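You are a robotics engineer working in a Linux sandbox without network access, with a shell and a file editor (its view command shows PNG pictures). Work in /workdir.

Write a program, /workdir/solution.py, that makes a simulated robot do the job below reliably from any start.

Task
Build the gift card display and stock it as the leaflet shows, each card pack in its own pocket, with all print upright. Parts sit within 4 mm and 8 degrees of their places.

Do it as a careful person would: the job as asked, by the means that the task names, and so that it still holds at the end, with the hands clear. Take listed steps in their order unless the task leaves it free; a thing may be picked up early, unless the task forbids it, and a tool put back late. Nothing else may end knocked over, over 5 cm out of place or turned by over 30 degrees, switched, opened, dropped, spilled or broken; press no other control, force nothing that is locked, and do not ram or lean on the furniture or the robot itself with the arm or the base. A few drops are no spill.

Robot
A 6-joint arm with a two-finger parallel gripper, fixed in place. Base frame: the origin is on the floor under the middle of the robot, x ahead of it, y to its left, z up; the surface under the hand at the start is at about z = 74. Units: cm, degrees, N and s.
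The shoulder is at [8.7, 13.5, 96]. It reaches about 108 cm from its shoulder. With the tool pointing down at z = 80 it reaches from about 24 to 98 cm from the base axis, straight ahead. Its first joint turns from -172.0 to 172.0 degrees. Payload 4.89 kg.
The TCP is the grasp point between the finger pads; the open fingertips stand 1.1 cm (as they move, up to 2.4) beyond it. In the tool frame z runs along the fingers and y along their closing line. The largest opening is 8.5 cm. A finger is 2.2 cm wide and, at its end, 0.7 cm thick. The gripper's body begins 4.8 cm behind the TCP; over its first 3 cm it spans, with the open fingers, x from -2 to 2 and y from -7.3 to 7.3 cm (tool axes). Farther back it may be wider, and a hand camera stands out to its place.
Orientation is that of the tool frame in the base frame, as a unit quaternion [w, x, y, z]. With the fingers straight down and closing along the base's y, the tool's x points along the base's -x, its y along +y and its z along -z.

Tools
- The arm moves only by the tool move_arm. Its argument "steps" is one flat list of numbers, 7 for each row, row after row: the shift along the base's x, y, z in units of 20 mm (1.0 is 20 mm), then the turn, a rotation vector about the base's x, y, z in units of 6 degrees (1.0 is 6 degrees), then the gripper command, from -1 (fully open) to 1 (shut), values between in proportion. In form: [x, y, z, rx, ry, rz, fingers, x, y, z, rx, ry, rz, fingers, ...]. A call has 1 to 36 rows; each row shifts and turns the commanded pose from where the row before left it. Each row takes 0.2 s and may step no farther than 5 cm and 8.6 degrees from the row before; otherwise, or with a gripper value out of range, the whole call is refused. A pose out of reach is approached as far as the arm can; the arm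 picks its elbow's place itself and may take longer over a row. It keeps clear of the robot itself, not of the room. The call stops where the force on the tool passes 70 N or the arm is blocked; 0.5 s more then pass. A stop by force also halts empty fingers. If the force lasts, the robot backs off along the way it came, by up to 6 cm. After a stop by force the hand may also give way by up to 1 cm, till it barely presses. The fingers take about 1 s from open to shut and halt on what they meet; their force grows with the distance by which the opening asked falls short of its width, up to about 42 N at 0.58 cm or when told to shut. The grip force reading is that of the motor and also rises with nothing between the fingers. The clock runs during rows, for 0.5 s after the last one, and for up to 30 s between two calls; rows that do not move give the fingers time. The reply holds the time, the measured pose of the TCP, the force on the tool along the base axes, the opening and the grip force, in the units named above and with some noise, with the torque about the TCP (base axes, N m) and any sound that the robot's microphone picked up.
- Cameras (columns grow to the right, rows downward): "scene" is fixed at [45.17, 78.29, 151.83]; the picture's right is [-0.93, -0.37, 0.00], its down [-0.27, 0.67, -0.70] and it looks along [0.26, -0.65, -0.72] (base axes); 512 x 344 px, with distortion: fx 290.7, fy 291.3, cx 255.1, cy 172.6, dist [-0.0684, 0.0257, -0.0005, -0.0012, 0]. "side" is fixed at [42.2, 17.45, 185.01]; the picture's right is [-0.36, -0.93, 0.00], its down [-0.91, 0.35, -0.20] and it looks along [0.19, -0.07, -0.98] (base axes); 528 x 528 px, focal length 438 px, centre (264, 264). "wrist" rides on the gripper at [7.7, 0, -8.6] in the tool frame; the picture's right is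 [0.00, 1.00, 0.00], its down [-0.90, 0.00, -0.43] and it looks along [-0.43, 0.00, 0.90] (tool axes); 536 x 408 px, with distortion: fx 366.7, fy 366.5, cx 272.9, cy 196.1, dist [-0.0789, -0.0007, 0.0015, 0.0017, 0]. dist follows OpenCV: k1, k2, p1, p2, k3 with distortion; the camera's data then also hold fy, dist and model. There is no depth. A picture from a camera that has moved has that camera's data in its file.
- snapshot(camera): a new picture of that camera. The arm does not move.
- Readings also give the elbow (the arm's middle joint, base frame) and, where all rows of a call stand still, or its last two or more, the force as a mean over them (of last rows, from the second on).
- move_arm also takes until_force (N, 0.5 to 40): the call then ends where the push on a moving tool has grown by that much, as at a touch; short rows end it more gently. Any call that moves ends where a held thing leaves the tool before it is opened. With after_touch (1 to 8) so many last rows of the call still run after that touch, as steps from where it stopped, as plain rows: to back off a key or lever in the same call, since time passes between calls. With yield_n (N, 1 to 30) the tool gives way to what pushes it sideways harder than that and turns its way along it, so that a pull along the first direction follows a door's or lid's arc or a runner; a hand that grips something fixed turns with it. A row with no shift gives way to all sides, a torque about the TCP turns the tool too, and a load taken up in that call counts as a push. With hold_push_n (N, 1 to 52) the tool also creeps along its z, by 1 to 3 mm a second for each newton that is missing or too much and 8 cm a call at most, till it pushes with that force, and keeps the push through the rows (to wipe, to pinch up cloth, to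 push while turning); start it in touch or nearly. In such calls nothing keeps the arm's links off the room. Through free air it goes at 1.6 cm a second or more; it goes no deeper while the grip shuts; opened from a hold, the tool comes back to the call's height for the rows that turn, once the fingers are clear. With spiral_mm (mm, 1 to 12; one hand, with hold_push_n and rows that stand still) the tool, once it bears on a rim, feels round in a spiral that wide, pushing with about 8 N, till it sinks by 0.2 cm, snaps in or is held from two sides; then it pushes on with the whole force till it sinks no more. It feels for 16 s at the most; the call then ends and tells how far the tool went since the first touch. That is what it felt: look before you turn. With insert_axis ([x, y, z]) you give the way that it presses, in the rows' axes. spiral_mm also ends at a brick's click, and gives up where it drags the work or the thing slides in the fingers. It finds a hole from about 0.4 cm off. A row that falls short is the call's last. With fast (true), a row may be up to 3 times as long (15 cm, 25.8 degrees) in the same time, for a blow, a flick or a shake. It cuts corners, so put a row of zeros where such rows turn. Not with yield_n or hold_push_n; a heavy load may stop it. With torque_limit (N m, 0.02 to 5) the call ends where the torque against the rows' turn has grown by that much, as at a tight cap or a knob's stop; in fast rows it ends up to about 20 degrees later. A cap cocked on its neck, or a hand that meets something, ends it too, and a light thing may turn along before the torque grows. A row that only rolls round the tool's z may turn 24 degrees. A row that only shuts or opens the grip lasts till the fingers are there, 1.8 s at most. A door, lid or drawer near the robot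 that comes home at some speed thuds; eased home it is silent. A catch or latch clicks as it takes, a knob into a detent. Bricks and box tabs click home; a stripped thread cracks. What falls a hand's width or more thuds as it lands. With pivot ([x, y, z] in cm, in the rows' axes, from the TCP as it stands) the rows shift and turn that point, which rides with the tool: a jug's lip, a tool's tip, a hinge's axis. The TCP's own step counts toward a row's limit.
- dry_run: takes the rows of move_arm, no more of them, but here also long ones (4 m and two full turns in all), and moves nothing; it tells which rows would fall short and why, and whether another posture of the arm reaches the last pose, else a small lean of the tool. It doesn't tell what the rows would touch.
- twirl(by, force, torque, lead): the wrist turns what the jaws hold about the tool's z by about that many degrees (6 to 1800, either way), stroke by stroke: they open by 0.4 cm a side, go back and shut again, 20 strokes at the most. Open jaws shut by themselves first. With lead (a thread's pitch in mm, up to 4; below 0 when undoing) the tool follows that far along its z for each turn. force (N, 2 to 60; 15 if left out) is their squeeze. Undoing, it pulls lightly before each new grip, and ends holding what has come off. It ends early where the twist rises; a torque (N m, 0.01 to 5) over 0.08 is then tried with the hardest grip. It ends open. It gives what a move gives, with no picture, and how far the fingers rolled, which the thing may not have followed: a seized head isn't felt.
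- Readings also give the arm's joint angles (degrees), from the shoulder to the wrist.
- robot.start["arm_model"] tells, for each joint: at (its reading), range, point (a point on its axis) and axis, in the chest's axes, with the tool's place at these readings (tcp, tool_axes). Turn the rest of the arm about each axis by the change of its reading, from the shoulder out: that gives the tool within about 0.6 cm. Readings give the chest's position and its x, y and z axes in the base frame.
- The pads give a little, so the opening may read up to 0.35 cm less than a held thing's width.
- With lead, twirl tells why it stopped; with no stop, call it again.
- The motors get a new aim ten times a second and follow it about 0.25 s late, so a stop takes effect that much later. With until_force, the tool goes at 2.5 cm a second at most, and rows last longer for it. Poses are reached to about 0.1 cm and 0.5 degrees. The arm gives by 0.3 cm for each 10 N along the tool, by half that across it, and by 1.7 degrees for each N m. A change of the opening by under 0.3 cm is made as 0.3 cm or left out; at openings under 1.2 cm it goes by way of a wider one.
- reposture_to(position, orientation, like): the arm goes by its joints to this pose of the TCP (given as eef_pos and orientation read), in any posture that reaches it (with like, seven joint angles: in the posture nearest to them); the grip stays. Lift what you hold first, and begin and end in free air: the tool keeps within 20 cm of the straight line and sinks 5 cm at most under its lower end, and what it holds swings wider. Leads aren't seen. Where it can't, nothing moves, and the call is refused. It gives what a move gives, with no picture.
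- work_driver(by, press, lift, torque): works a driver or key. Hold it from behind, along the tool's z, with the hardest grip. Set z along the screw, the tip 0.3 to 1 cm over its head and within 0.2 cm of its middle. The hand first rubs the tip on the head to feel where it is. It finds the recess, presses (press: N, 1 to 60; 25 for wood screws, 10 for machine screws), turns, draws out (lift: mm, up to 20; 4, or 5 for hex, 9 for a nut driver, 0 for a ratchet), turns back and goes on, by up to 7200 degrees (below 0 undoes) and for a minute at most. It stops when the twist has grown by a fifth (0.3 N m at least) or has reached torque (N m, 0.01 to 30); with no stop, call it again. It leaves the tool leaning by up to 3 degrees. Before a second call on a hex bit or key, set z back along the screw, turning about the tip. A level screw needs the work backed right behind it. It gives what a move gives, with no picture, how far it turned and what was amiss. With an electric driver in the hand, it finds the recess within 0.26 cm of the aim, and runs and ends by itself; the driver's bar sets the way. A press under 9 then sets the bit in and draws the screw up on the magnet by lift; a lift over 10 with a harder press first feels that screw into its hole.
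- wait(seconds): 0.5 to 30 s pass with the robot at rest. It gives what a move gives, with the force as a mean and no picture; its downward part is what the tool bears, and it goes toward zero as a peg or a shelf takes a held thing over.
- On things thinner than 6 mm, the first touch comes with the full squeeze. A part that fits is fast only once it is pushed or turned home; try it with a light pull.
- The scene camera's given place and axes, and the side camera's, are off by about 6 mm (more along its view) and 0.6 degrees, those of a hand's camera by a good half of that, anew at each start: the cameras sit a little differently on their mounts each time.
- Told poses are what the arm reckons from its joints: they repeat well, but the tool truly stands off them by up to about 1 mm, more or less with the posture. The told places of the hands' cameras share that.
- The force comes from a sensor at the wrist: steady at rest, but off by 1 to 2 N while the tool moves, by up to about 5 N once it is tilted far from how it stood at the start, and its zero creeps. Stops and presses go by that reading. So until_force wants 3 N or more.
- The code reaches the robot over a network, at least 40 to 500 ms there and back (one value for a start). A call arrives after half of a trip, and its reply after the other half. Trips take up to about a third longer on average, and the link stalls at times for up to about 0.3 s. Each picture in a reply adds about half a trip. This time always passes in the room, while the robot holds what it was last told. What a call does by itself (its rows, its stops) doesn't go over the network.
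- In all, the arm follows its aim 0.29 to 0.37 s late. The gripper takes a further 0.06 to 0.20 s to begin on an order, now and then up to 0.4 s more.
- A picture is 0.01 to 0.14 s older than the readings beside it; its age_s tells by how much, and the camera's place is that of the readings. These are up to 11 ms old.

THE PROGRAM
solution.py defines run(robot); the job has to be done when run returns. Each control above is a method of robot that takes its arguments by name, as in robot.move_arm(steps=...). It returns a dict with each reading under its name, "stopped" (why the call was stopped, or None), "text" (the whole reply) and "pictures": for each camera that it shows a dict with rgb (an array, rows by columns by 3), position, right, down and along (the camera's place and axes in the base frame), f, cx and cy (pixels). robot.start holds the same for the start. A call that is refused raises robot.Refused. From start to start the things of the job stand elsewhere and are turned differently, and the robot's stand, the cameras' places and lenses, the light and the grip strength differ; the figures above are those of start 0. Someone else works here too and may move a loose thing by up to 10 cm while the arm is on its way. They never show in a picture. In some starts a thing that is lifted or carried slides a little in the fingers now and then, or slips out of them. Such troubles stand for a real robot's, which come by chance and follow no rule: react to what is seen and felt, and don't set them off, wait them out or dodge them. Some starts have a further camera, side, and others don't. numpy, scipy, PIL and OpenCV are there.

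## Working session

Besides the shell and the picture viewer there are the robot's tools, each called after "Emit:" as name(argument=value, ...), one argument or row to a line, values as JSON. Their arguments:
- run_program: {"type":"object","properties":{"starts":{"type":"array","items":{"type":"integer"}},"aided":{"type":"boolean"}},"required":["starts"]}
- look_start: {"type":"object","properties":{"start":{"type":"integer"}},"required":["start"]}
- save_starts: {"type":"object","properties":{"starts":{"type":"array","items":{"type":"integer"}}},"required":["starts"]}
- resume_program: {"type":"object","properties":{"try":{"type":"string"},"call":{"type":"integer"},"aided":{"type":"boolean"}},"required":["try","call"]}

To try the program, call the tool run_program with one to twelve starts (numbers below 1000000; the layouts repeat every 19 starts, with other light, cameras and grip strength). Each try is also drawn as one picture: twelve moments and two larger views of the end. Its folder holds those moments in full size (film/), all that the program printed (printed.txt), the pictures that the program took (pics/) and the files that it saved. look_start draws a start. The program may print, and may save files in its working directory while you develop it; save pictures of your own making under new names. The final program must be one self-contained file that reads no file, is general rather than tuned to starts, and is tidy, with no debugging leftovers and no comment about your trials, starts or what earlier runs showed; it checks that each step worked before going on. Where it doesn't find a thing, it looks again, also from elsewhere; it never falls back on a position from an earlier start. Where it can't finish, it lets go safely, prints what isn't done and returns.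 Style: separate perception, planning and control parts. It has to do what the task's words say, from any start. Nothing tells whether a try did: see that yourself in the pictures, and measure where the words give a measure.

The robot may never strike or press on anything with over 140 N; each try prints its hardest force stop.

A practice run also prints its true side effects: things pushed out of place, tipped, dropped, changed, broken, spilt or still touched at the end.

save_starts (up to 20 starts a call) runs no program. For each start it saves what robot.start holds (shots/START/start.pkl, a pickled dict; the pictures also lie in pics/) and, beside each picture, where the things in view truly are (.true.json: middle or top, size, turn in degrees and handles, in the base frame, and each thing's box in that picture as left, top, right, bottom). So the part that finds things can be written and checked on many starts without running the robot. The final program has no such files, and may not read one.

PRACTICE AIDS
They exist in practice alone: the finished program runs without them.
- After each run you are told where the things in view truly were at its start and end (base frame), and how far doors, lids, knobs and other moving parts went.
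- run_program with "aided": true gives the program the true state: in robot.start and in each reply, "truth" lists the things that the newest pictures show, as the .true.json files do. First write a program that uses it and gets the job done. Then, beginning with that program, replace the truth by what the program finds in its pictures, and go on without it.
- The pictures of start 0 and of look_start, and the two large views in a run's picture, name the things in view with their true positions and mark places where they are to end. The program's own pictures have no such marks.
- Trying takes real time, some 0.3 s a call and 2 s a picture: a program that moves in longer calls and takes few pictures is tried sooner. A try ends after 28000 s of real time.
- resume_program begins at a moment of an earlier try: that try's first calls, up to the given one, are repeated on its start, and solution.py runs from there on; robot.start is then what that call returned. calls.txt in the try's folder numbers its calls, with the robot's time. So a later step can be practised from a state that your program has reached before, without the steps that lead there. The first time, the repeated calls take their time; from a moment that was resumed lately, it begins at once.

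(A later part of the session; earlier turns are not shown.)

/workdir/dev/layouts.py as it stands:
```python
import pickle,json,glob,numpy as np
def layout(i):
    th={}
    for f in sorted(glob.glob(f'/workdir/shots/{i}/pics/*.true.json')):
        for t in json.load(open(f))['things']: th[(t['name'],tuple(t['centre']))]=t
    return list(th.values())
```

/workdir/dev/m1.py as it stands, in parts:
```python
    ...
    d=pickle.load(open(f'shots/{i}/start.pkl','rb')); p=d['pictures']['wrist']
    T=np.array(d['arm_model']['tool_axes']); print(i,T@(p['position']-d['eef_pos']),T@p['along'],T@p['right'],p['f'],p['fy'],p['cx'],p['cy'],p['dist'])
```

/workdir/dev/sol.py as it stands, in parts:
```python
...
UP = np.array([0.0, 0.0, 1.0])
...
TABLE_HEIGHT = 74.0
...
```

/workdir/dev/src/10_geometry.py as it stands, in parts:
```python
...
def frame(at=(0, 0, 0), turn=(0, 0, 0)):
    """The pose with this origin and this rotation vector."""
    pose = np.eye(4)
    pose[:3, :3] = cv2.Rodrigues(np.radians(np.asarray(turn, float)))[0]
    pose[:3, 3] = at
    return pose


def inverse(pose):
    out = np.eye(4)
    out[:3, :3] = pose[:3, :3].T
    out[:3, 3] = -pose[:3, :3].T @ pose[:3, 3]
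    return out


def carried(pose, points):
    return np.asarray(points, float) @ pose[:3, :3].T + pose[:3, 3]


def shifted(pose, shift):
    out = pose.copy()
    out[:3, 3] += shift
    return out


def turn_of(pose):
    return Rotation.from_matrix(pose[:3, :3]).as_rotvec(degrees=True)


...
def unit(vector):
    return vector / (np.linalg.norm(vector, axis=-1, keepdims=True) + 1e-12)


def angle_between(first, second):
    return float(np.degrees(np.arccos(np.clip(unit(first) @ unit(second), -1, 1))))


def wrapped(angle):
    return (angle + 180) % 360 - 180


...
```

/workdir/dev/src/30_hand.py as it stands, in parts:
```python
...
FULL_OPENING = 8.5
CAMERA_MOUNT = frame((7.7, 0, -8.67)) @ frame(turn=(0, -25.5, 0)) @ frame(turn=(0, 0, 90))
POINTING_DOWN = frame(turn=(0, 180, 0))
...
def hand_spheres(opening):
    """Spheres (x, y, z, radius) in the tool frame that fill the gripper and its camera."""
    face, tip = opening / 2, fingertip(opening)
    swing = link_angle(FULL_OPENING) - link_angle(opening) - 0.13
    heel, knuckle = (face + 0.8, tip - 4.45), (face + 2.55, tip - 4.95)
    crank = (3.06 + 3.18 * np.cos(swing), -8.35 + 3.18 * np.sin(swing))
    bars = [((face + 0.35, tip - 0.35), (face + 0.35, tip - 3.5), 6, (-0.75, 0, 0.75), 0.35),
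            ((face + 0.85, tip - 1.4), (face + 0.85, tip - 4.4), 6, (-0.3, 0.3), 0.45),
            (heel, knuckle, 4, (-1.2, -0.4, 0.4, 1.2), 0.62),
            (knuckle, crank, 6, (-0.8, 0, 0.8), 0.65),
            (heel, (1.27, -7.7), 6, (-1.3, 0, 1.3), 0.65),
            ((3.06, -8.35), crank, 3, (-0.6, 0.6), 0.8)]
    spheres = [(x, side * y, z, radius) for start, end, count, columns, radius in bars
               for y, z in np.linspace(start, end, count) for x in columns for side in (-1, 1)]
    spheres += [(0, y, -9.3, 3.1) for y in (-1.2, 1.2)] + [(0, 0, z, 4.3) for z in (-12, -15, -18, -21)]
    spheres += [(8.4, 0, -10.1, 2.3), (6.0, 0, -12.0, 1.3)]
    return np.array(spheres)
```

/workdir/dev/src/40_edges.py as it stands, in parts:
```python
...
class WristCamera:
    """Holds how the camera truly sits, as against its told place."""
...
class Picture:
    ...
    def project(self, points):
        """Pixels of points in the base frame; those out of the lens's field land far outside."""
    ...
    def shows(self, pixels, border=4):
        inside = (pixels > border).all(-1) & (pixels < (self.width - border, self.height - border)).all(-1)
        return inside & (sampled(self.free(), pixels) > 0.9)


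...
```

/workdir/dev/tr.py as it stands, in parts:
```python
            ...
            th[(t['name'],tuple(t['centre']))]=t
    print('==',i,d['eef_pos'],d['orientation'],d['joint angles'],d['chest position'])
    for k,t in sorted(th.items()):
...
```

View /workdir/view/a.png

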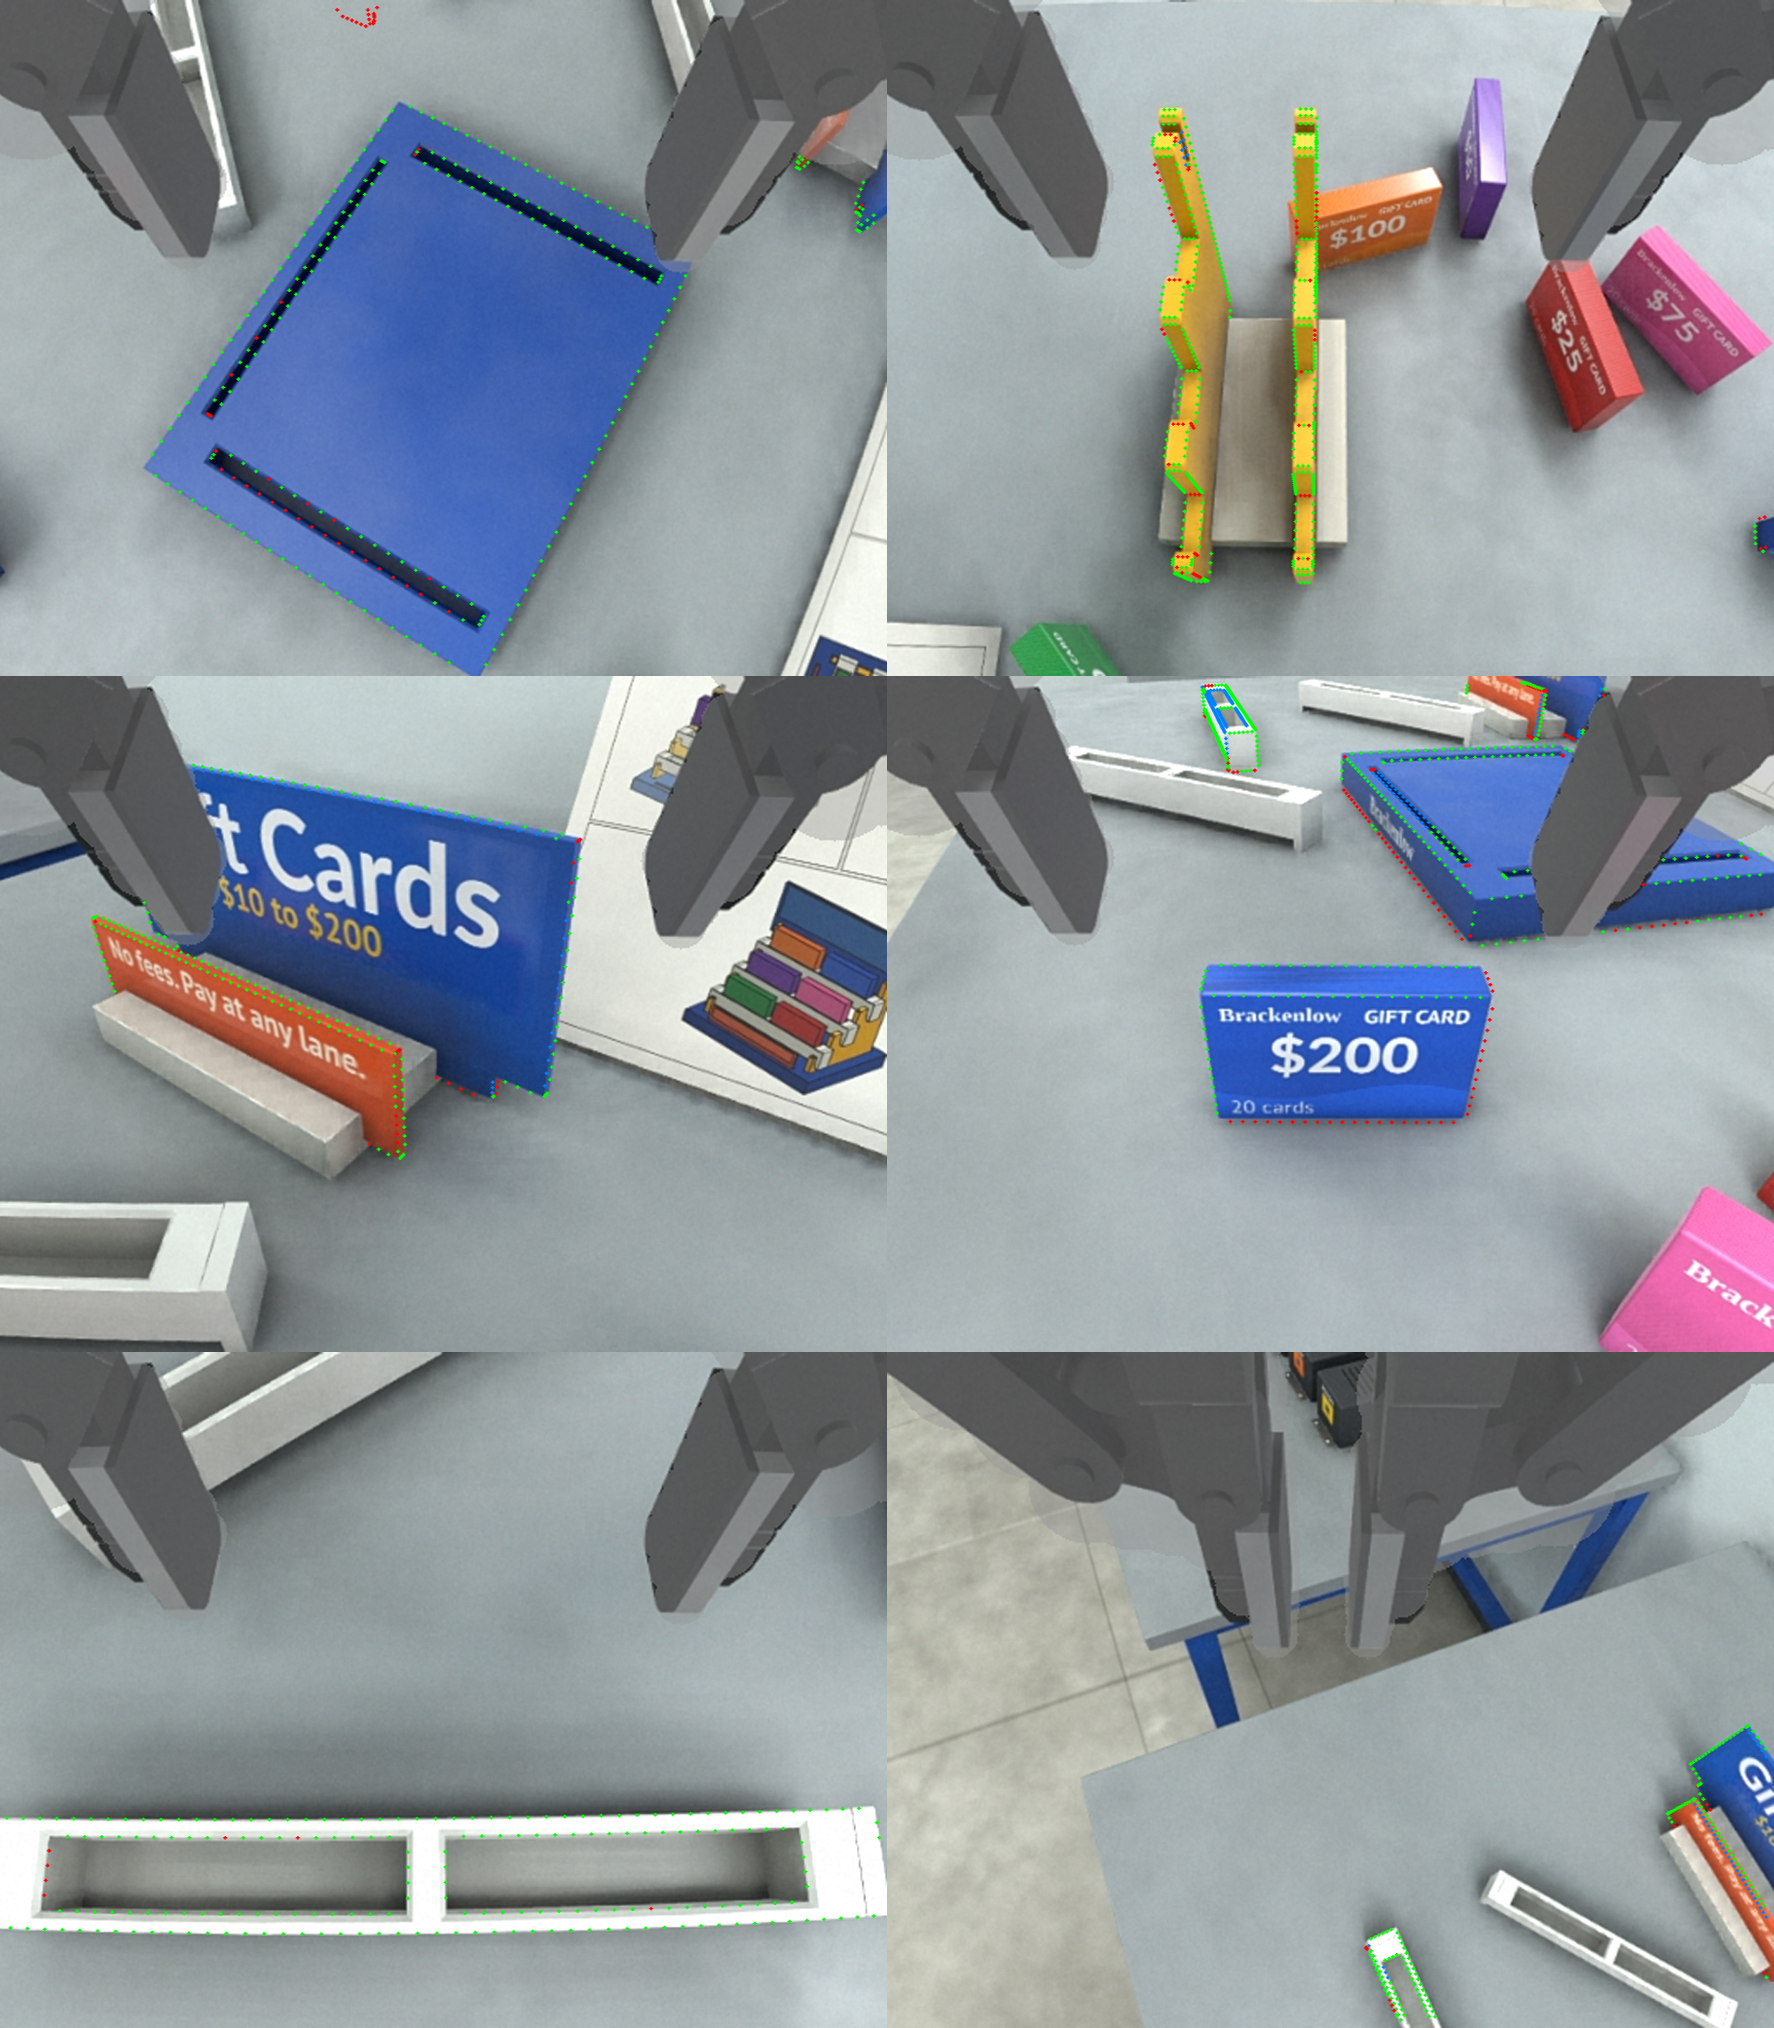

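```bash
cd /workdir/dev/src
python3 - <<'E'
p='30_hand.py'; s=open(p).read()
s=s.replace("((face + 0.85, tip - 1.4), (face + 0.85, tip - 4.4), 6, (-0.3, 0.3), 0.45)","((face + 0.9, tip - 1.25), (face + 0.9, tip - 4.4), 7, (-0.4, 0.4), 0.47)")
open(p,'w').write(s)
E
cat > 60_kinematics.py <<'E'
# ======================================================================================
# Planning: reach, clearance and routes
# ======================================================================================

class Kinematics:
    """The arm's joints for a tool pose, in the elbow-up posture that it starts in."""

    LEAST_BEND = 13.0

    def __init__(self, start):
        model = start['arm_model']
        joints = [i for i, axis in enumerate(model['axis']) if np.linalg.norm(axis) > 0.5]
        points = np.array(model['point'], float)[joints] + start['chest position']
        across = np.array(model['axis'][joints[1]], float)
        tcp, along = np.array(model['tcp']) + start['chest position'], np.array(model['tool_axes'][2])
        self.hand = (tcp - points[4]) @ along
        wrist = tcp - self.hand * along
        self.origin = np.array([points[0, 0], points[0, 1], points[1, 2]])
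        self.aside = (wrist - self.origin) @ across
        self.upper, self.fore, self.link = (np.linalg.norm(np.cross(end - start, across)) for start, end in
                                            ((points[1], points[2]), (points[2], points[3]), (points[3], wrist)))
        self.limits = np.array(model['range'], float)[joints] + (5, -5)
        self.limits[2, 0] = self.LEAST_BEND

    def posture(self, tool):
        """Joint angles and spheres that fill the links, or None where the pose is out of reach."""
        along = tool[:3, 2]
        wrist = tool[:3, 3] - self.hand * along - self.origin
        radius = np.hypot(wrist[0], wrist[1])
        if radius < self.aside + 8:
            return None
        heading = np.arctan2(wrist[1], wrist[0]) - np.arcsin(self.aside / radius)
        ahead = np.array([np.cos(heading), np.sin(heading), 0])
        across = np.array([-ahead[1], ahead[0], 0])
        forward, rise = along @ ahead, along[2]
        link = unit(forward * UP - rise * ahead)
        fore_end = wrist - self.link * link - self.aside * across
        cosine = (fore_end @ fore_end - self.upper ** 2 - self.fore ** 2) / (2 * self.upper * self.fore)
        if abs(cosine) > 1 or abs(along @ across) > 0.96:
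            return None
        bend = np.arccos(cosine)
        lean = np.arctan2(fore_end @ ahead, fore_end[2]) - np.arctan2(self.fore * np.sin(bend),
                                                                      self.upper + self.fore * cosine)
        angles = np.degrees([heading, lean, bend, lean + bend + np.pi / 2 - np.arctan2(link @ ahead, link[2]),
                             np.arccos(along @ across), np.arctan2(tool[:3, 1] @ link, -tool[:3, 0] @ link)])
        if (angles < self.limits[:, 0]).any() or (angles > self.limits[:, 1]).any():
            return None
        elbow = self.upper * (np.sin(lean) * ahead + np.cos(lean) * UP)
        side = self.aside * across
        centres = np.vstack([np.linspace(elbow / 2, elbow, 5) + side, np.linspace(elbow, fore_end, 9),
                             np.linspace(fore_end + side / 2, fore_end + side, 2), [wrist - 5 * link, wrist]])
        return angles, np.hstack([centres + self.origin, np.full((len(centres), 1), 6.2)])

    def reaches(self, *tools):
        return all(self.posture(tool) is not None for tool in tools)

    def attitude(self, tool):
        """The tool's tilt from straight down, and its spin counted as the wrist would wind it."""
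        axis = np.cross(-UP, tool[:3, 2])
        tilt = unit(axis) * angle_between(-UP, tool[:3, 2])
        level = frame(turn=-tilt) @ tool @ POINTING_DOWN
        spin = np.degrees(np.arctan2(level[1, 0], level[0, 0]))
        posture = self.posture(tool)
        unwound = posture[0][0] - posture[0][5] if posture else np.degrees(np.arctan2(tool[1, 3], tool[0, 3]))
        return np.append(tilt, unwound + wrapped(spin - unwound))

    def between(self, start, end, shares):
        """Poses along the straight way from one pose to another."""
        first, last = self.attitude(start), self.attitude(end)
        poses = []
        for share in shares:
            attitude = first + share * (last - first)
            place = start[:3, 3] + share * (end[:3, 3] - start[:3, 3])
            poses.append(frame(place, attitude[:3]) @ frame(turn=attitude[3] * UP) @ POINTING_DOWN)
        return poses

    def span(self, start, end, shift, turn):
        """How many steps of this shift and turn lie between two poses."""
        change = self.attitude(end) - self.attitude(start)
        return max(np.linalg.norm(end[:3, 3] - start[:3, 3]) / shift,
                   (np.linalg.norm(change[:3]) + abs(change[3])) / turn)


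def placed(pose, spheres):
    return np.hstack([carried(pose, spheres[:, :3]), spheres[:, 3:]])


def skin_spheres(shape, pose):
    return np.hstack([carried(pose, shape.skin), np.zeros((len(shape.skin), 1))])


def clearance(spheres, things, enough=6.0):
    """The least distance from the spheres to the things, capped at what is enough."""
    least = enough
    for thing in things:
        shape = thing.shape
        local = carried(inverse(thing.pose), spheres[:, :3])
        rough = np.linalg.norm(np.maximum(np.abs(local - shape.middle) - shape.size / 2, 0), axis=1)
        near = rough - spheres[:, 3] < least
        if near.any():
            points = local[near, None]
            beyond = np.maximum(shape.boxes[:, 0] - points, points - shape.boxes[:, 1])
            gaps = np.linalg.norm(np.maximum(beyond, 0), axis=2) + np.minimum(beyond.max(2), 0)
            least = min(least, (gaps.min(1) - spheres[near, 3]).min())
    return least


def lowest(spheres):
    return (spheres[:, 2] - spheres[:, 3]).min()


class Router:
    """Finds ways for the hand, and what it holds, that keep clear of the known things."""

    HEADROOM = 7.0

    def __init__(self, kinematics):
        self.kinematics = kinematics

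    def room(self, tools, body, things, headroom=0.0):
        """The least clearance of arm and body over these poses; far below zero if out of reach."""
        postures = [self.kinematics.posture(tool) for tool in tools]
        if any(posture is None for posture in postures):
            return -99.0
        if len(tools) > 1 and np.abs(np.diff([angles for angles, _ in postures], axis=0)).max() > 60:
            return -99.0
        spheres = np.vstack([placed(tool, body) for tool in tools] + [links for _, links in postures])
        return min(clearance(spheres, things), lowest(spheres) - TABLE_HEIGHT - headroom)

    def room_along(self, start, end, body, things, headroom=0.0):
        count = int(self.kinematics.span(start, end, 1.5, 7.0)) + 2
        return self.room(self.kinematics.between(start, end, np.linspace(0, 1, count)), body, things, headroom)

    def raised(self, tool, body, level, pull):
        """The pose that has the body's lowest point at the level, drawn toward the robot if need be."""
        high = shifted(tool, UP * max(0.0, level - lowest(placed(tool, body))))
        inward = unit((self.kinematics.origin - tool[:3, 3]) * (1, 1, 0))
        for distance in np.arange(pull, pull + 30, 1.5):
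            if self.kinematics.reaches(shifted(high, distance * inward)):
                return shifted(high, distance * inward)
        return None

    def route(self, start, goal, body, things):
        """Waypoints up from the start, across and down to the goal, or None."""
        if not self.kinematics.reaches(goal):
            return None
        needs = [min(1.0, self.room([tool], body, things) - 0.1) for tool in (start, goal)]
        if self.kinematics.span(start, goal, 6, 25) < 1 and self.room_along(start, goal, body, things) > min(needs):
            return [goal]
        for margin in (2.5, 1.2):
            for pull in (0, 8, 16):
                for level in TABLE_HEIGHT + self.HEADROOM + np.array([0.1, 3, 6, 9, 12, 15, 19, 24]):
                    first, last = (self.raised(tool, body, level, pull) for tool in (start, goal))
                    if first is None or last is None:
                        continue
                    legs = [(first, last, margin, self.HEADROOM - margin - 1), (last, goal, needs[1], 0),
                            (start, first, needs[0], 0)]
                    if all(self.room_along(a, b, body, things, headroom) > need for a, b, need, headroom in legs):
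                        return [first, last, goal]
        return None


def viewpoint(target, distance, heading, slant):
    """The tool pose whose camera sees the target along the heading, at a slant from straight down."""
    tool = frame(turn=heading * UP) @ frame(turn=(0, 25.5 - slant, 0)) @ POINTING_DOWN
    camera = tool @ CAMERA_MOUNT
    return shifted(tool, np.asarray(target) - distance * camera[:3, 2] - camera[:3, 3])


E
cat > 80_control.py <<'E'
# ======================================================================================
# Control
# ======================================================================================

class Trouble(Exception):
    """A step didn't go as planned."""


class Arm:
    """Moves the tool through poses, works the fingers and takes pictures."""

    MOST_ROWS = 36

    def __init__(self, robot, kinematics, camera):
        self.robot, self.kinematics, self.camera = robot, kinematics, camera
        self.reading = robot.start
        self.asked = FULL_OPENING

    @property
    def tool(self):
        w, x, y, z = self.reading['orientation']
        return frame(self.reading['eef_pos'], Rotation.from_quat([x, y, z, w]).as_rotvec(degrees=True))

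    @property
    def opening(self):
        return float(self.reading['width'])

    def run(self, poses, **options):
        """Goes through the poses, a row for each; returns why it stopped, if it did."""
        fingers = float(np.clip(1 - 2 * self.asked / FULL_OPENING, -1, 1))
        for first in range(0, len(poses), self.MOST_ROWS):
            rows, before = [], self.tool
            for pose in poses[first:first + self.MOST_ROWS]:
                shift, turn = pose[:3, 3] - before[:3, 3], turn_of(pose @ inverse(before))
                excess = max(1.0, np.linalg.norm(shift) / 4.9, np.linalg.norm(turn) / 8.5)
                rows += [*(shift / excess / 2), *(turn / excess / 6), fingers]
                before = shifted(frame(turn=turn / excess) @ before, 0)
                before[:3, 3] = pose[:3, 3] - shift + shift / excess
            self.reading = self.robot.move_arm(steps=[float(value) for value in rows], **options)
            if self.reading['stopped']:
                return self.reading['stopped']
        return None

    def eased(self, start, end, shift, turn):
        """Poses from start to end that speed up and slow down gently."""
        span = self.kinematics.span(start, end, shift, turn)
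        if span < 0.005:
            return []
        count = int(np.ceil(span + 2)) if span > 0.5 else 2
        speeds = np.minimum(np.minimum(np.arange(count), np.arange(count)[::-1]) + 1, 3.0)
        return self.kinematics.between(start, end, np.cumsum(speeds) / speeds.sum())

    def follow(self, waypoints, shift=4.0, turn=8.0, settle=0, **options):
        poses, start = [], self.tool
        for waypoint in waypoints:
            leg = self.eased(start, waypoint, shift, turn)
            if poses and len(poses) + len(leg) + settle > self.MOST_ROWS:
                stopped, poses = self.run(poses, **options), []
                if stopped:
                    return stopped
            poses, start = poses + leg, waypoint
        return self.run(poses + [start] * settle or [start], **options)

    def grip(self, opening):
        self.asked = opening
        return self.run([self.tool] * 3)

    def picture(self):
        return Picture(self.robot.snapshot(camera='wrist')['pictures']['wrist'], self.camera, self.opening)


E
cat > /workdir/dev/t2.py <<'E'
from lib import *
d=pickle.load(open('/workdir/shots/0/start.pkl','rb'))
K=Kinematics(d); print(vars(K))
S=pickle.load(open('/workdir/runs/004_start0/ex2.pkl','rb'))
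for s in S[:30:3]:
    w,x,y,z=s[4]; T=frame(s[3],Rotation.from_quat([x,y,z,w]).as_rotvec(degrees=True)); p=K.posture(T)
    print(s[0],p and p[0],s[6], K.attitude(T), np.abs(K.between(T,T,[0])[0]-T).max())
cam=WristCamera(); cam.calibrated=True
V=[((52,-44),58,-35,18),((56,-8),58,0,18),((54,30),58,30,18),((84,34),52,60,16),((88,2),52,-60,16),((82,-36),52,-85,18),((62,-38),52,100,22),((62,22),52,-110,22)]
X=np.stack(np.meshgrid(np.arange(20,115),np.arange(75,-80,-1),indexing='ij'),-1)[::-1]; X=np.concatenate([X,np.full(X.shape[:2]+(1,),78)],-1).astype(float)
cov=np.zeros(X.shape[:2])
for t,dist,h,sl in V:
    T=viewpoint((*t,76),dist,h,sl); p=K.posture(T); print(T[:3,3],p and p[0])
    C=T@CAMERA_MOUNT; data=dict(d['pictures']['wrist']); data.update(position=C[:3,3],right=C[:3,0],down=C[:3,1],along=C[:3,2])
    pic=Picture(data,cam,8.5); cov+=pic.shows(pic.project(X))
im=cv2.applyColorMap((cov*40).astype(np.uint8),cv2.COLORMAP_JET); im=cv2.resize(im,None,fx=7,fy=7,interpolation=0)
from layouts import layout
for i in range(19):
    for t in layout(i): cv2.circle(im,(int((75-t['centre'][1])*7),int((114-t['centre'][0])*7)),3,(0,0,0),-1)
cv2.imwrite('/workdir/view/a.png',im)
E
cd /workdir/dev; python3 t2.py
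```

```text
{'hand': np.float64(24.197055000000002), 'origin': array([ 5.98,  0.  , 95.99]), 'aside': np.float64(13.3933280557112), 'upper': np.float64(42.50072728569628), 'fore': np.float64(39.20095486125042), 'link': np.float64(9.997380068268857), 'limits': array([[-165.,  165.],
       [ -90.,  107.],
       [  13.,  159.],
       [ -61.,  268.],
       [-165.,  165.],
       [-170.,  170.]])}
base0 [-5.39  28.05  77.165 94.819 90.975 -5.301] [-5.4, 28.0, 0.0, 77.3, 94.9, 91.0, -5.3] [ 0.    10.441 -0.    -0.   ] 9.686057511615331e-12
base170 None [-5.3, 24.2, 0.0, 88.5, 123.2, 91.0, -175.4] [ -1.941 -10.312   0.    169.976] 9.62840918106167e-12
basefar [-6.813  3.569 87.897 91.011 90.055 -6.927] [-6.8, 3.5, 0.0, 88.0, 91.2, 90.1, -6.9] [-0.     0.458  0.     0.115] 2.4899642764308894e-10
cornerR [-13.652  31.634  96.14  117.593  92.33  -13.33 ] [-13.7, 31.6, 0.0, 96.3, 117.7, 92.3, -13.3] [ 0.125 10.441 -0.    -0.115] 9.684836266288244e-12
side0 [-38.409  38.38  114.907 201.051  59.479 -24.375] [-38.4, 38.3, 0.0, 114.9, 201.0, 59.6, -24.4] [  0.115 -54.616   0.     -0.258] 2.049471703458039e-13
side3 [-30.008  32.684 106.682 170.246  73.414 -25.638] [-30.0, 32.7, 0.0, 106.8, 170.3, 73.4, -25.6] [  0.073 -34.66    0.      0.24 ] 1.5044632206695496e-12
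sideend [ -9.361  39.432  80.605 130.803 118.192  67.934] [-9.3, 39.4, 0.0, 80.7, 130.8, 118.3, 68.0] [-29.576  -5.136   0.    -80.006] 2.0906609776716323e-12
signend2 [ 31.458  66.058  36.052 115.195 117.549  63.193] [31.5, 66.1, 0.0, 36.0, 115.2, 117.6, 63.3] [-17.401 -24.777   0.    -34.956] 2.0534685063466895e-12
shelfC [ 42.681  41.784 105.298 178.661 115.921  35.6  ] [42.7, 41.8, 0.0, 105.4, 178.8, 115.8, 35.5] [ -0.128 -39.985   0.     -0.366] 9.954259638789154e-13
gripF [38.078 29.316 41.435 70.942 90.744 59.978] [38.1, 29.2, 0.0, 41.6, 71.0, 90.7, 60.0] [ -0.468  -0.61    0.    -21.901] 1.4261619489530641e-10
[ 42.645 -37.449 121.56 ] [-58.967   7.727  69.541  70.408  93.039 -23.785]
[ 44.579  -8.    121.56 ] [-29.207 -10.511  87.367  70.301  93.652 -28.998]
[ 44.11  24.29 121.56] [ 16.259  -2.349  80.03   70.393  91.777 -13.628]
[ 79.915  26.925 116.164] None
[ 83.915   9.075 116.164] None
[ 81.166 -26.47  115.854] None
[ 64.14  -50.136 115.09 ] [ -50.253   38.436   37.644   79.12    91.736 -150.299]
[ 66.215  33.58  115.09 ] [ 16.939  24.388  59.498  85.99   87.203 126.99 ]
```

View /workdir/view/a.png

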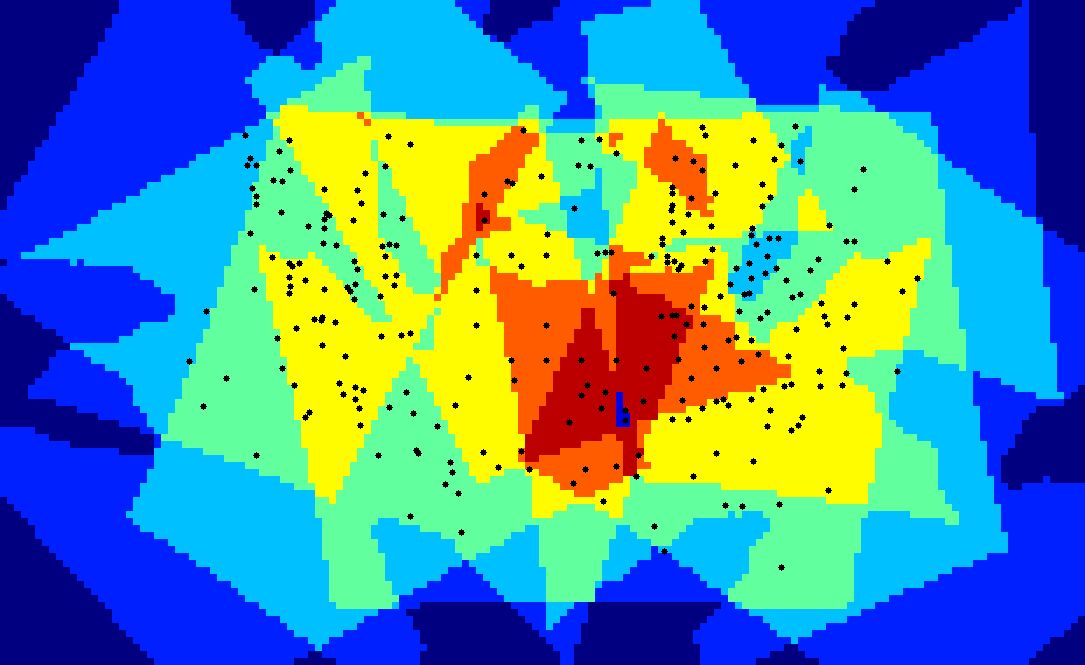

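```bash
cd /workdir && ls -la . dev dev/src runs && cat dev/src/10_geometry.py dev/src/20_shapes.py dev/src/30_hand.py
```

```text
.:
total 36
drwxr-xr-x  8 agent agent 4096 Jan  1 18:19 .
drwxr-xr-x 22 root  root  4096 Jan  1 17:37 ..
drwxr-xr-x  3 agent agent 4096 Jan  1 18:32 dev
drwxr-xr-x  2 agent agent 4096 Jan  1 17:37 pics
drwxr-xr-x  5 agent agent 4096 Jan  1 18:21 runs
drwxr-xr-x 21 agent agent 4096 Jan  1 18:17 shots
-rw-r--r--  1 agent agent 3762 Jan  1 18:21 solution.py
drwxr-xr-x  3 agent agent 4096 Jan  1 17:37 start0
drwxr-xr-x  2 agent agent 4096 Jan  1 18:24 view

dev:
total 96
drwxr-xr-x 3 agent agent  4096 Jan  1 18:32 .
drwxr-xr-x 8 agent agent  4096 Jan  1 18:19 ..
-rw-r--r-- 1 agent agent  1565 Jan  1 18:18 base.py
-rw-r--r-- 1 agent agent   176 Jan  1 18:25 c0.npy
-rw-r--r-- 1 agent agent   246 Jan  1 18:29 layouts.py
-rw-r--r-- 1 agent agent  1265 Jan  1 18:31 lib.py
-rw-r--r-- 1 agent agent   882 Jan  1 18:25 m1.py
-rw-r--r-- 1 agent agent   965 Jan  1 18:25 m2.py
-rw-r--r-- 1 agent agent  3467 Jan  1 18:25 meas.py
-rw-r--r-- 1 agent agent   817 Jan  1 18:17 mont.py
-rw-r--r-- 1 agent agent   543 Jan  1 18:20 show.py
-rw-r--r-- 1 agent agent 34763 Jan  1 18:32 sol.py
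drwxr-xr-x 2 agent agent  4096 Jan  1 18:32 src
-rw-r--r-- 1 agent agent  1935 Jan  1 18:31 t1.py
-rw-r--r-- 1 agent agent  1356 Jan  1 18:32 t2.py
-rw-r--r-- 1 agent agent   576 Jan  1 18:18 tr.py

dev/src:
total 56
drwxr-xr-x 2 agent agent  4096 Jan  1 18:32 .
drwxr-xr-x 3 agent agent  4096 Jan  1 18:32 ..
-rw-r--r-- 1 agent agent  1917 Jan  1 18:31 10_geometry.py
-rw-r--r-- 1 agent agent  5201 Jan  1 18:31 20_shapes.py
-rw-r--r-- 1 agent agent  1792 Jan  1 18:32 30_hand.py
-rw-r--r-- 1 agent agent 14085 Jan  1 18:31 40_edges.py
-rw-r--r-- 1 agent agent  8737 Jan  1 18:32 60_kinematics.py
-rw-r--r-- 1 agent agent  3031 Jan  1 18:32 80_control.py

runs:
total 20
drwxr-xr-x 5 agent agent 4096 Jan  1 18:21 .
drwxr-xr-x 8 agent agent 4096 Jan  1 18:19 ..
drwxr-xr-x 4 agent agent 4096 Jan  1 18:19 002_start0
drwxr-xr-x 4 agent agent 4096 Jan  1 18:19 003_start0
drwxr-xr-x 4 agent agent 4096 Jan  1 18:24 004_start0
"""Builds the gift card display and stocks it as its leaflet shows.

Lengths are in cm and angles in degrees. A pose is a 4 x 4 matrix; a part's own frame has its
origin in the middle of its foot, x along its length, y through its thickness and z up.
"""
import itertools
from dataclasses import dataclass
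from functools import lru_cache

import cv2
import numpy as np
from scipy.spatial.transform import Rotation

# ======================================================================================
# Geometry
# ======================================================================================

UP = np.array([0.0, 0.0, 1.0])


def frame(at=(0, 0, 0), turn=(0, 0, 0)):
    """The pose with this origin and this rotation vector."""
    pose = np.eye(4)
    pose[:3, :3] = cv2.Rodrigues(np.radians(np.asarray(turn, float)))[0]
    pose[:3, 3] = at
    return pose


def inverse(pose):
    out = np.eye(4)
    out[:3, :3] = pose[:3, :3].T
    out[:3, 3] = -pose[:3, :3].T @ pose[:3, 3]
    return out


def carried(pose, points):
    return np.asarray(points, float) @ pose[:3, :3].T + pose[:3, 3]


def shifted(pose, shift):
    out = pose.copy()
    out[:3, 3] += shift
    return out


def turn_of(pose):
    return Rotation.from_matrix(pose[:3, :3]).as_rotvec(degrees=True)


def offset(start, end):
    """Shift and turn from one pose to another, as six numbers in the axes of the first."""
    step = inverse(start) @ end
    return np.concatenate([step[:3, 3], turn_of(step)])


def nudged(pose, step):
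    return pose @ frame(step[:3], step[3:])


def unit(vector):
    return vector / (np.linalg.norm(vector, axis=-1, keepdims=True) + 1e-12)


def angle_between(first, second):
    return float(np.degrees(np.arccos(np.clip(unit(first) @ unit(second), -1, 1))))


def wrapped(angle):
    return (angle + 180) % 360 - 180


def grid(*axes):
    return np.array(list(itertools.product(*axes)), float)


# ======================================================================================
# The kit: shapes of the parts and their seats in the display
# ======================================================================================

def box(x, y, z):
    return [(x[0], y[0], z[0]), (x[1], y[1], z[1])]


def loop(corners):
    return list(zip(corners, corners[1:] + corners[:1]))


def level_rim(x, y, z):
    return loop([(x[0], y[0], z), (x[1], y[0], z), (x[1], y[1], z), (x[0], y[1], z)])


def slab_edges(outline, thickness):
    """The edges of an outline in x and z that is drawn out along y."""
    front, back = ([(x, side * thickness / 2, z) for x, z in outline] for side in (-1, 1))
    return loop(front) + loop(back) + list(zip(front, back))


def oblong(length, height):
    return [(-length / 2, 0), (length / 2, 0), (length / 2, height), (-length / 2, height)]


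def mirrored(half):
    return half + [(-x, z) for x, z in reversed(half)]


class Shape:
    """A rigid part: boxes that fill it, and points along the edges that a camera can see."""

    def __init__(self, boxes, edges, spacing=0.45):
        self.boxes = np.array(boxes, float)
        self.low, self.high = self.boxes[:, 0].min(0), self.boxes[:, 1].max(0)
        self.middle = (self.low + self.high) / 2
        self.size = self.high - self.low
        points, directions, numbers = [], [], []
        for number, (start, end) in enumerate(np.array(edges, float)):
            length = np.linalg.norm(end - start)
            if length > 0.35:
                count = max(3, round(length / spacing))
                points += [start + (end - start) * (i + 1) / (count + 1) for i in range(count)]
                directions += [(end - start) / length] * count
                numbers += [number] * count
        self.points, self.directions = np.array(points), np.array(directions)
        self.edge_numbers = np.array(numbers)
        self.skin = np.vstack([self.points[::2], np.array(edges, float)[:, 0]])


TABLE_HEIGHT = 74.0
BASE_TOP = 2.6
SLOT_FLOOR = 0.6
SIDE_X, SIDE_Y, STRIP_Y = 10.1, 0.76, -8.4
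NOTCHES = [(-5.55, 3.3), (-0.75, 6.5), (4.05, 9.7)]
FORK_X, FORK_FLOOR = 6.75, 12.7
SHELF_LIP, POCKET_X, POCKET_FLOOR = 0.9, 4.82, 1.2
HEADER_TAB = 1.3


def base_shape():
    slots = [((x - 0.42, x + 0.42), (SIDE_Y - 7.79, SIDE_Y + 7.79)) for x in (-SIDE_X, SIDE_X)]
    slots.append(((-8.55, 8.55), (STRIP_Y - 0.22, STRIP_Y + 0.22)))
    edges = slab_edges(oblong(25.0, BASE_TOP), 19.4)
    for x, y in slots:
        edges += level_rim(x, y, BASE_TOP - 0.15)
    low, top = (0, BASE_TOP), BASE_TOP - 0.15
    boxes = [box((-12.5, 12.5), (-9.7, 9.7), (0, top)),
             box((-12.5, -10.67), (-9.7, 9.7), low), box((10.67, 12.5), (-9.7, 9.7), low),
             box((-9.53, 9.53), (-8.03, 9.7), low), box((-12.5, 12.5), (8.7, 9.7), low),
             box((-12.5, 12.5), (-9.7, -8.77), low)]
    return Shape(boxes, edges, spacing=0.8)


def side_shape():
    columns = [(-7.75, NOTCHES[0][1] + 1.4)]
    for (x, floor), riser in zip(NOTCHES, (NOTCHES[1][1] + 1.4, NOTCHES[2][1] + 1.4, 14.9)):
        columns += [(x - 1.37, floor), (x + 1.37, riser)]
    columns += [(FORK_X - 0.26, FORK_FLOOR), (FORK_X + 0.26, 14.9), (7.75, 0)]
    outline, boxes = [(-7.75, 0)], []
    for number, ((left, top), (right, _)) in enumerate(zip(columns, columns[1:])):
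        boxes.append(box((left, right), (-0.4, 0.4), (0, top)))
        if number % 2:
            outline += [(left, top), (right, top)]
        else:
            outline += [(left, top - 0.2), (left + 0.2, top), (right - 0.2, top), (right, top - 0.2)]
    return Shape(boxes, slab_edges(outline + [(7.75, 0)], 0.8))


def shelf_shape():
    edges = slab_edges(mirrored([(10.6, SHELF_LIP), (10.6, 0.3), (10.9, 0), (11.2, 0), (11.2, 3.2)]), 2.6)
    boxes = [box((-11.2, 11.2), (-1.3, 1.3), (SHELF_LIP, 3.05)),
             box((-0.3, 0.3), (-1.3, 1.3), (SHELF_LIP, 3.2))]
    for side in (-1, 1):
        edges += level_rim((side * POCKET_X - 4.38, side * POCKET_X + 4.38), (-0.88, 0.88), 3.05)
        boxes += [box(sorted((side * 10.6, side * 11.2)), (-1.3, 1.3), (0, 3.2)),
                  box(sorted((side * 9.35, side * 11.2)), (-1.3, 1.3), (SHELF_LIP, 3.2)),
                  box((-11.2, 11.2), sorted((side * 1.03, side * 1.3)), (SHELF_LIP, 3.2))]
    return Shape(boxes, edges)


def plain_shape(length, thickness, height, spacing=0.45):
    boxes = [box((-length / 2, length / 2), (-thickness / 2, thickness / 2), (0, height))]
    return Shape(boxes, slab_edges(oblong(length, height), thickness), spacing)


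def header_shape():
    outline = mirrored([(9.4, 0), (9.62, 0.22), (9.62, HEADER_TAB), (11.7, HEADER_TAB), (11.7, 10.6)])
    boxes = [box((-11.7, 11.7), (-0.2, 0.2), (HEADER_TAB, 10.6)), box((-9.62, 9.62), (-0.2, 0.2), (0, 10.6))]
    return Shape(boxes, slab_edges(outline, 0.4), spacing=0.6)


BASE, SIDE, SHELF, HEADER = base_shape(), side_shape(), shelf_shape(), header_shape()
PACK, STRIP = plain_shape(8.6, 1.6, 5.4), plain_shape(17.0, 0.4, 4.6)
SIDE_RACK, SIGN_RACK = plain_shape(12.0, 9.0, 2.0), plain_shape(14.0, 8.5, 2.0)
LEAFLET = plain_shape(42.0, 0.3, 29.7, spacing=1.5)
LEAFLET_LEAN = 27.0
RACK_FLOOR = 0.5


# ======================================================================================
# The hand's shape
# ======================================================================================

FULL_OPENING = 8.5
CAMERA_MOUNT = frame((7.7, 0, -8.67)) @ frame(turn=(0, -25.5, 0)) @ frame(turn=(0, 0, 90))
POINTING_DOWN = frame(turn=(0, 180, 0))


def link_angle(opening):
    return np.arcsin((opening / 2 - 0.49) / 5.715)


def fingertip(opening):
    """How far the fingertips stand beyond the TCP."""
    return 1.1 + 5.5 * (np.cos(link_angle(opening)) - np.cos(link_angle(FULL_OPENING)))


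@lru_cache(maxsize=None)
def hand_spheres(opening):
    """Spheres (x, y, z, radius) in the tool frame that fill the gripper and its camera."""
    face, tip = opening / 2, fingertip(opening)
    swing = link_angle(FULL_OPENING) - link_angle(opening) - 0.13
    heel, knuckle = (face + 0.8, tip - 4.45), (face + 2.55, tip - 4.95)
    crank = (3.06 + 3.18 * np.cos(swing), -8.35 + 3.18 * np.sin(swing))
    bars = [((face + 0.35, tip - 0.35), (face + 0.35, tip - 3.5), 6, (-0.75, 0, 0.75), 0.35),
            ((face + 0.9, tip - 1.25), (face + 0.9, tip - 4.4), 7, (-0.4, 0.4), 0.47),
            (heel, knuckle, 4, (-1.2, -0.4, 0.4, 1.2), 0.62),
            (knuckle, crank, 6, (-0.8, 0, 0.8), 0.65),
            (heel, (1.27, -7.7), 6, (-1.3, 0, 1.3), 0.65),
            ((3.06, -8.35), crank, 3, (-0.6, 0.6), 0.8)]
    spheres = [(x, side * y, z, radius) for start, end, count, columns, radius in bars
               for y, z in np.linspace(start, end, count) for x in columns for side in (-1, 1)]
    spheres += [(0, y, -9.3, 3.1) for y in (-1.2, 1.2)] + [(0, 0, z, 4.3) for z in (-12, -15, -18, -21)]
    spheres += [(8.4, 0, -10.1, 2.3), (6.0, 0, -12.0, 1.3)]
    return np.array(spheres)
```

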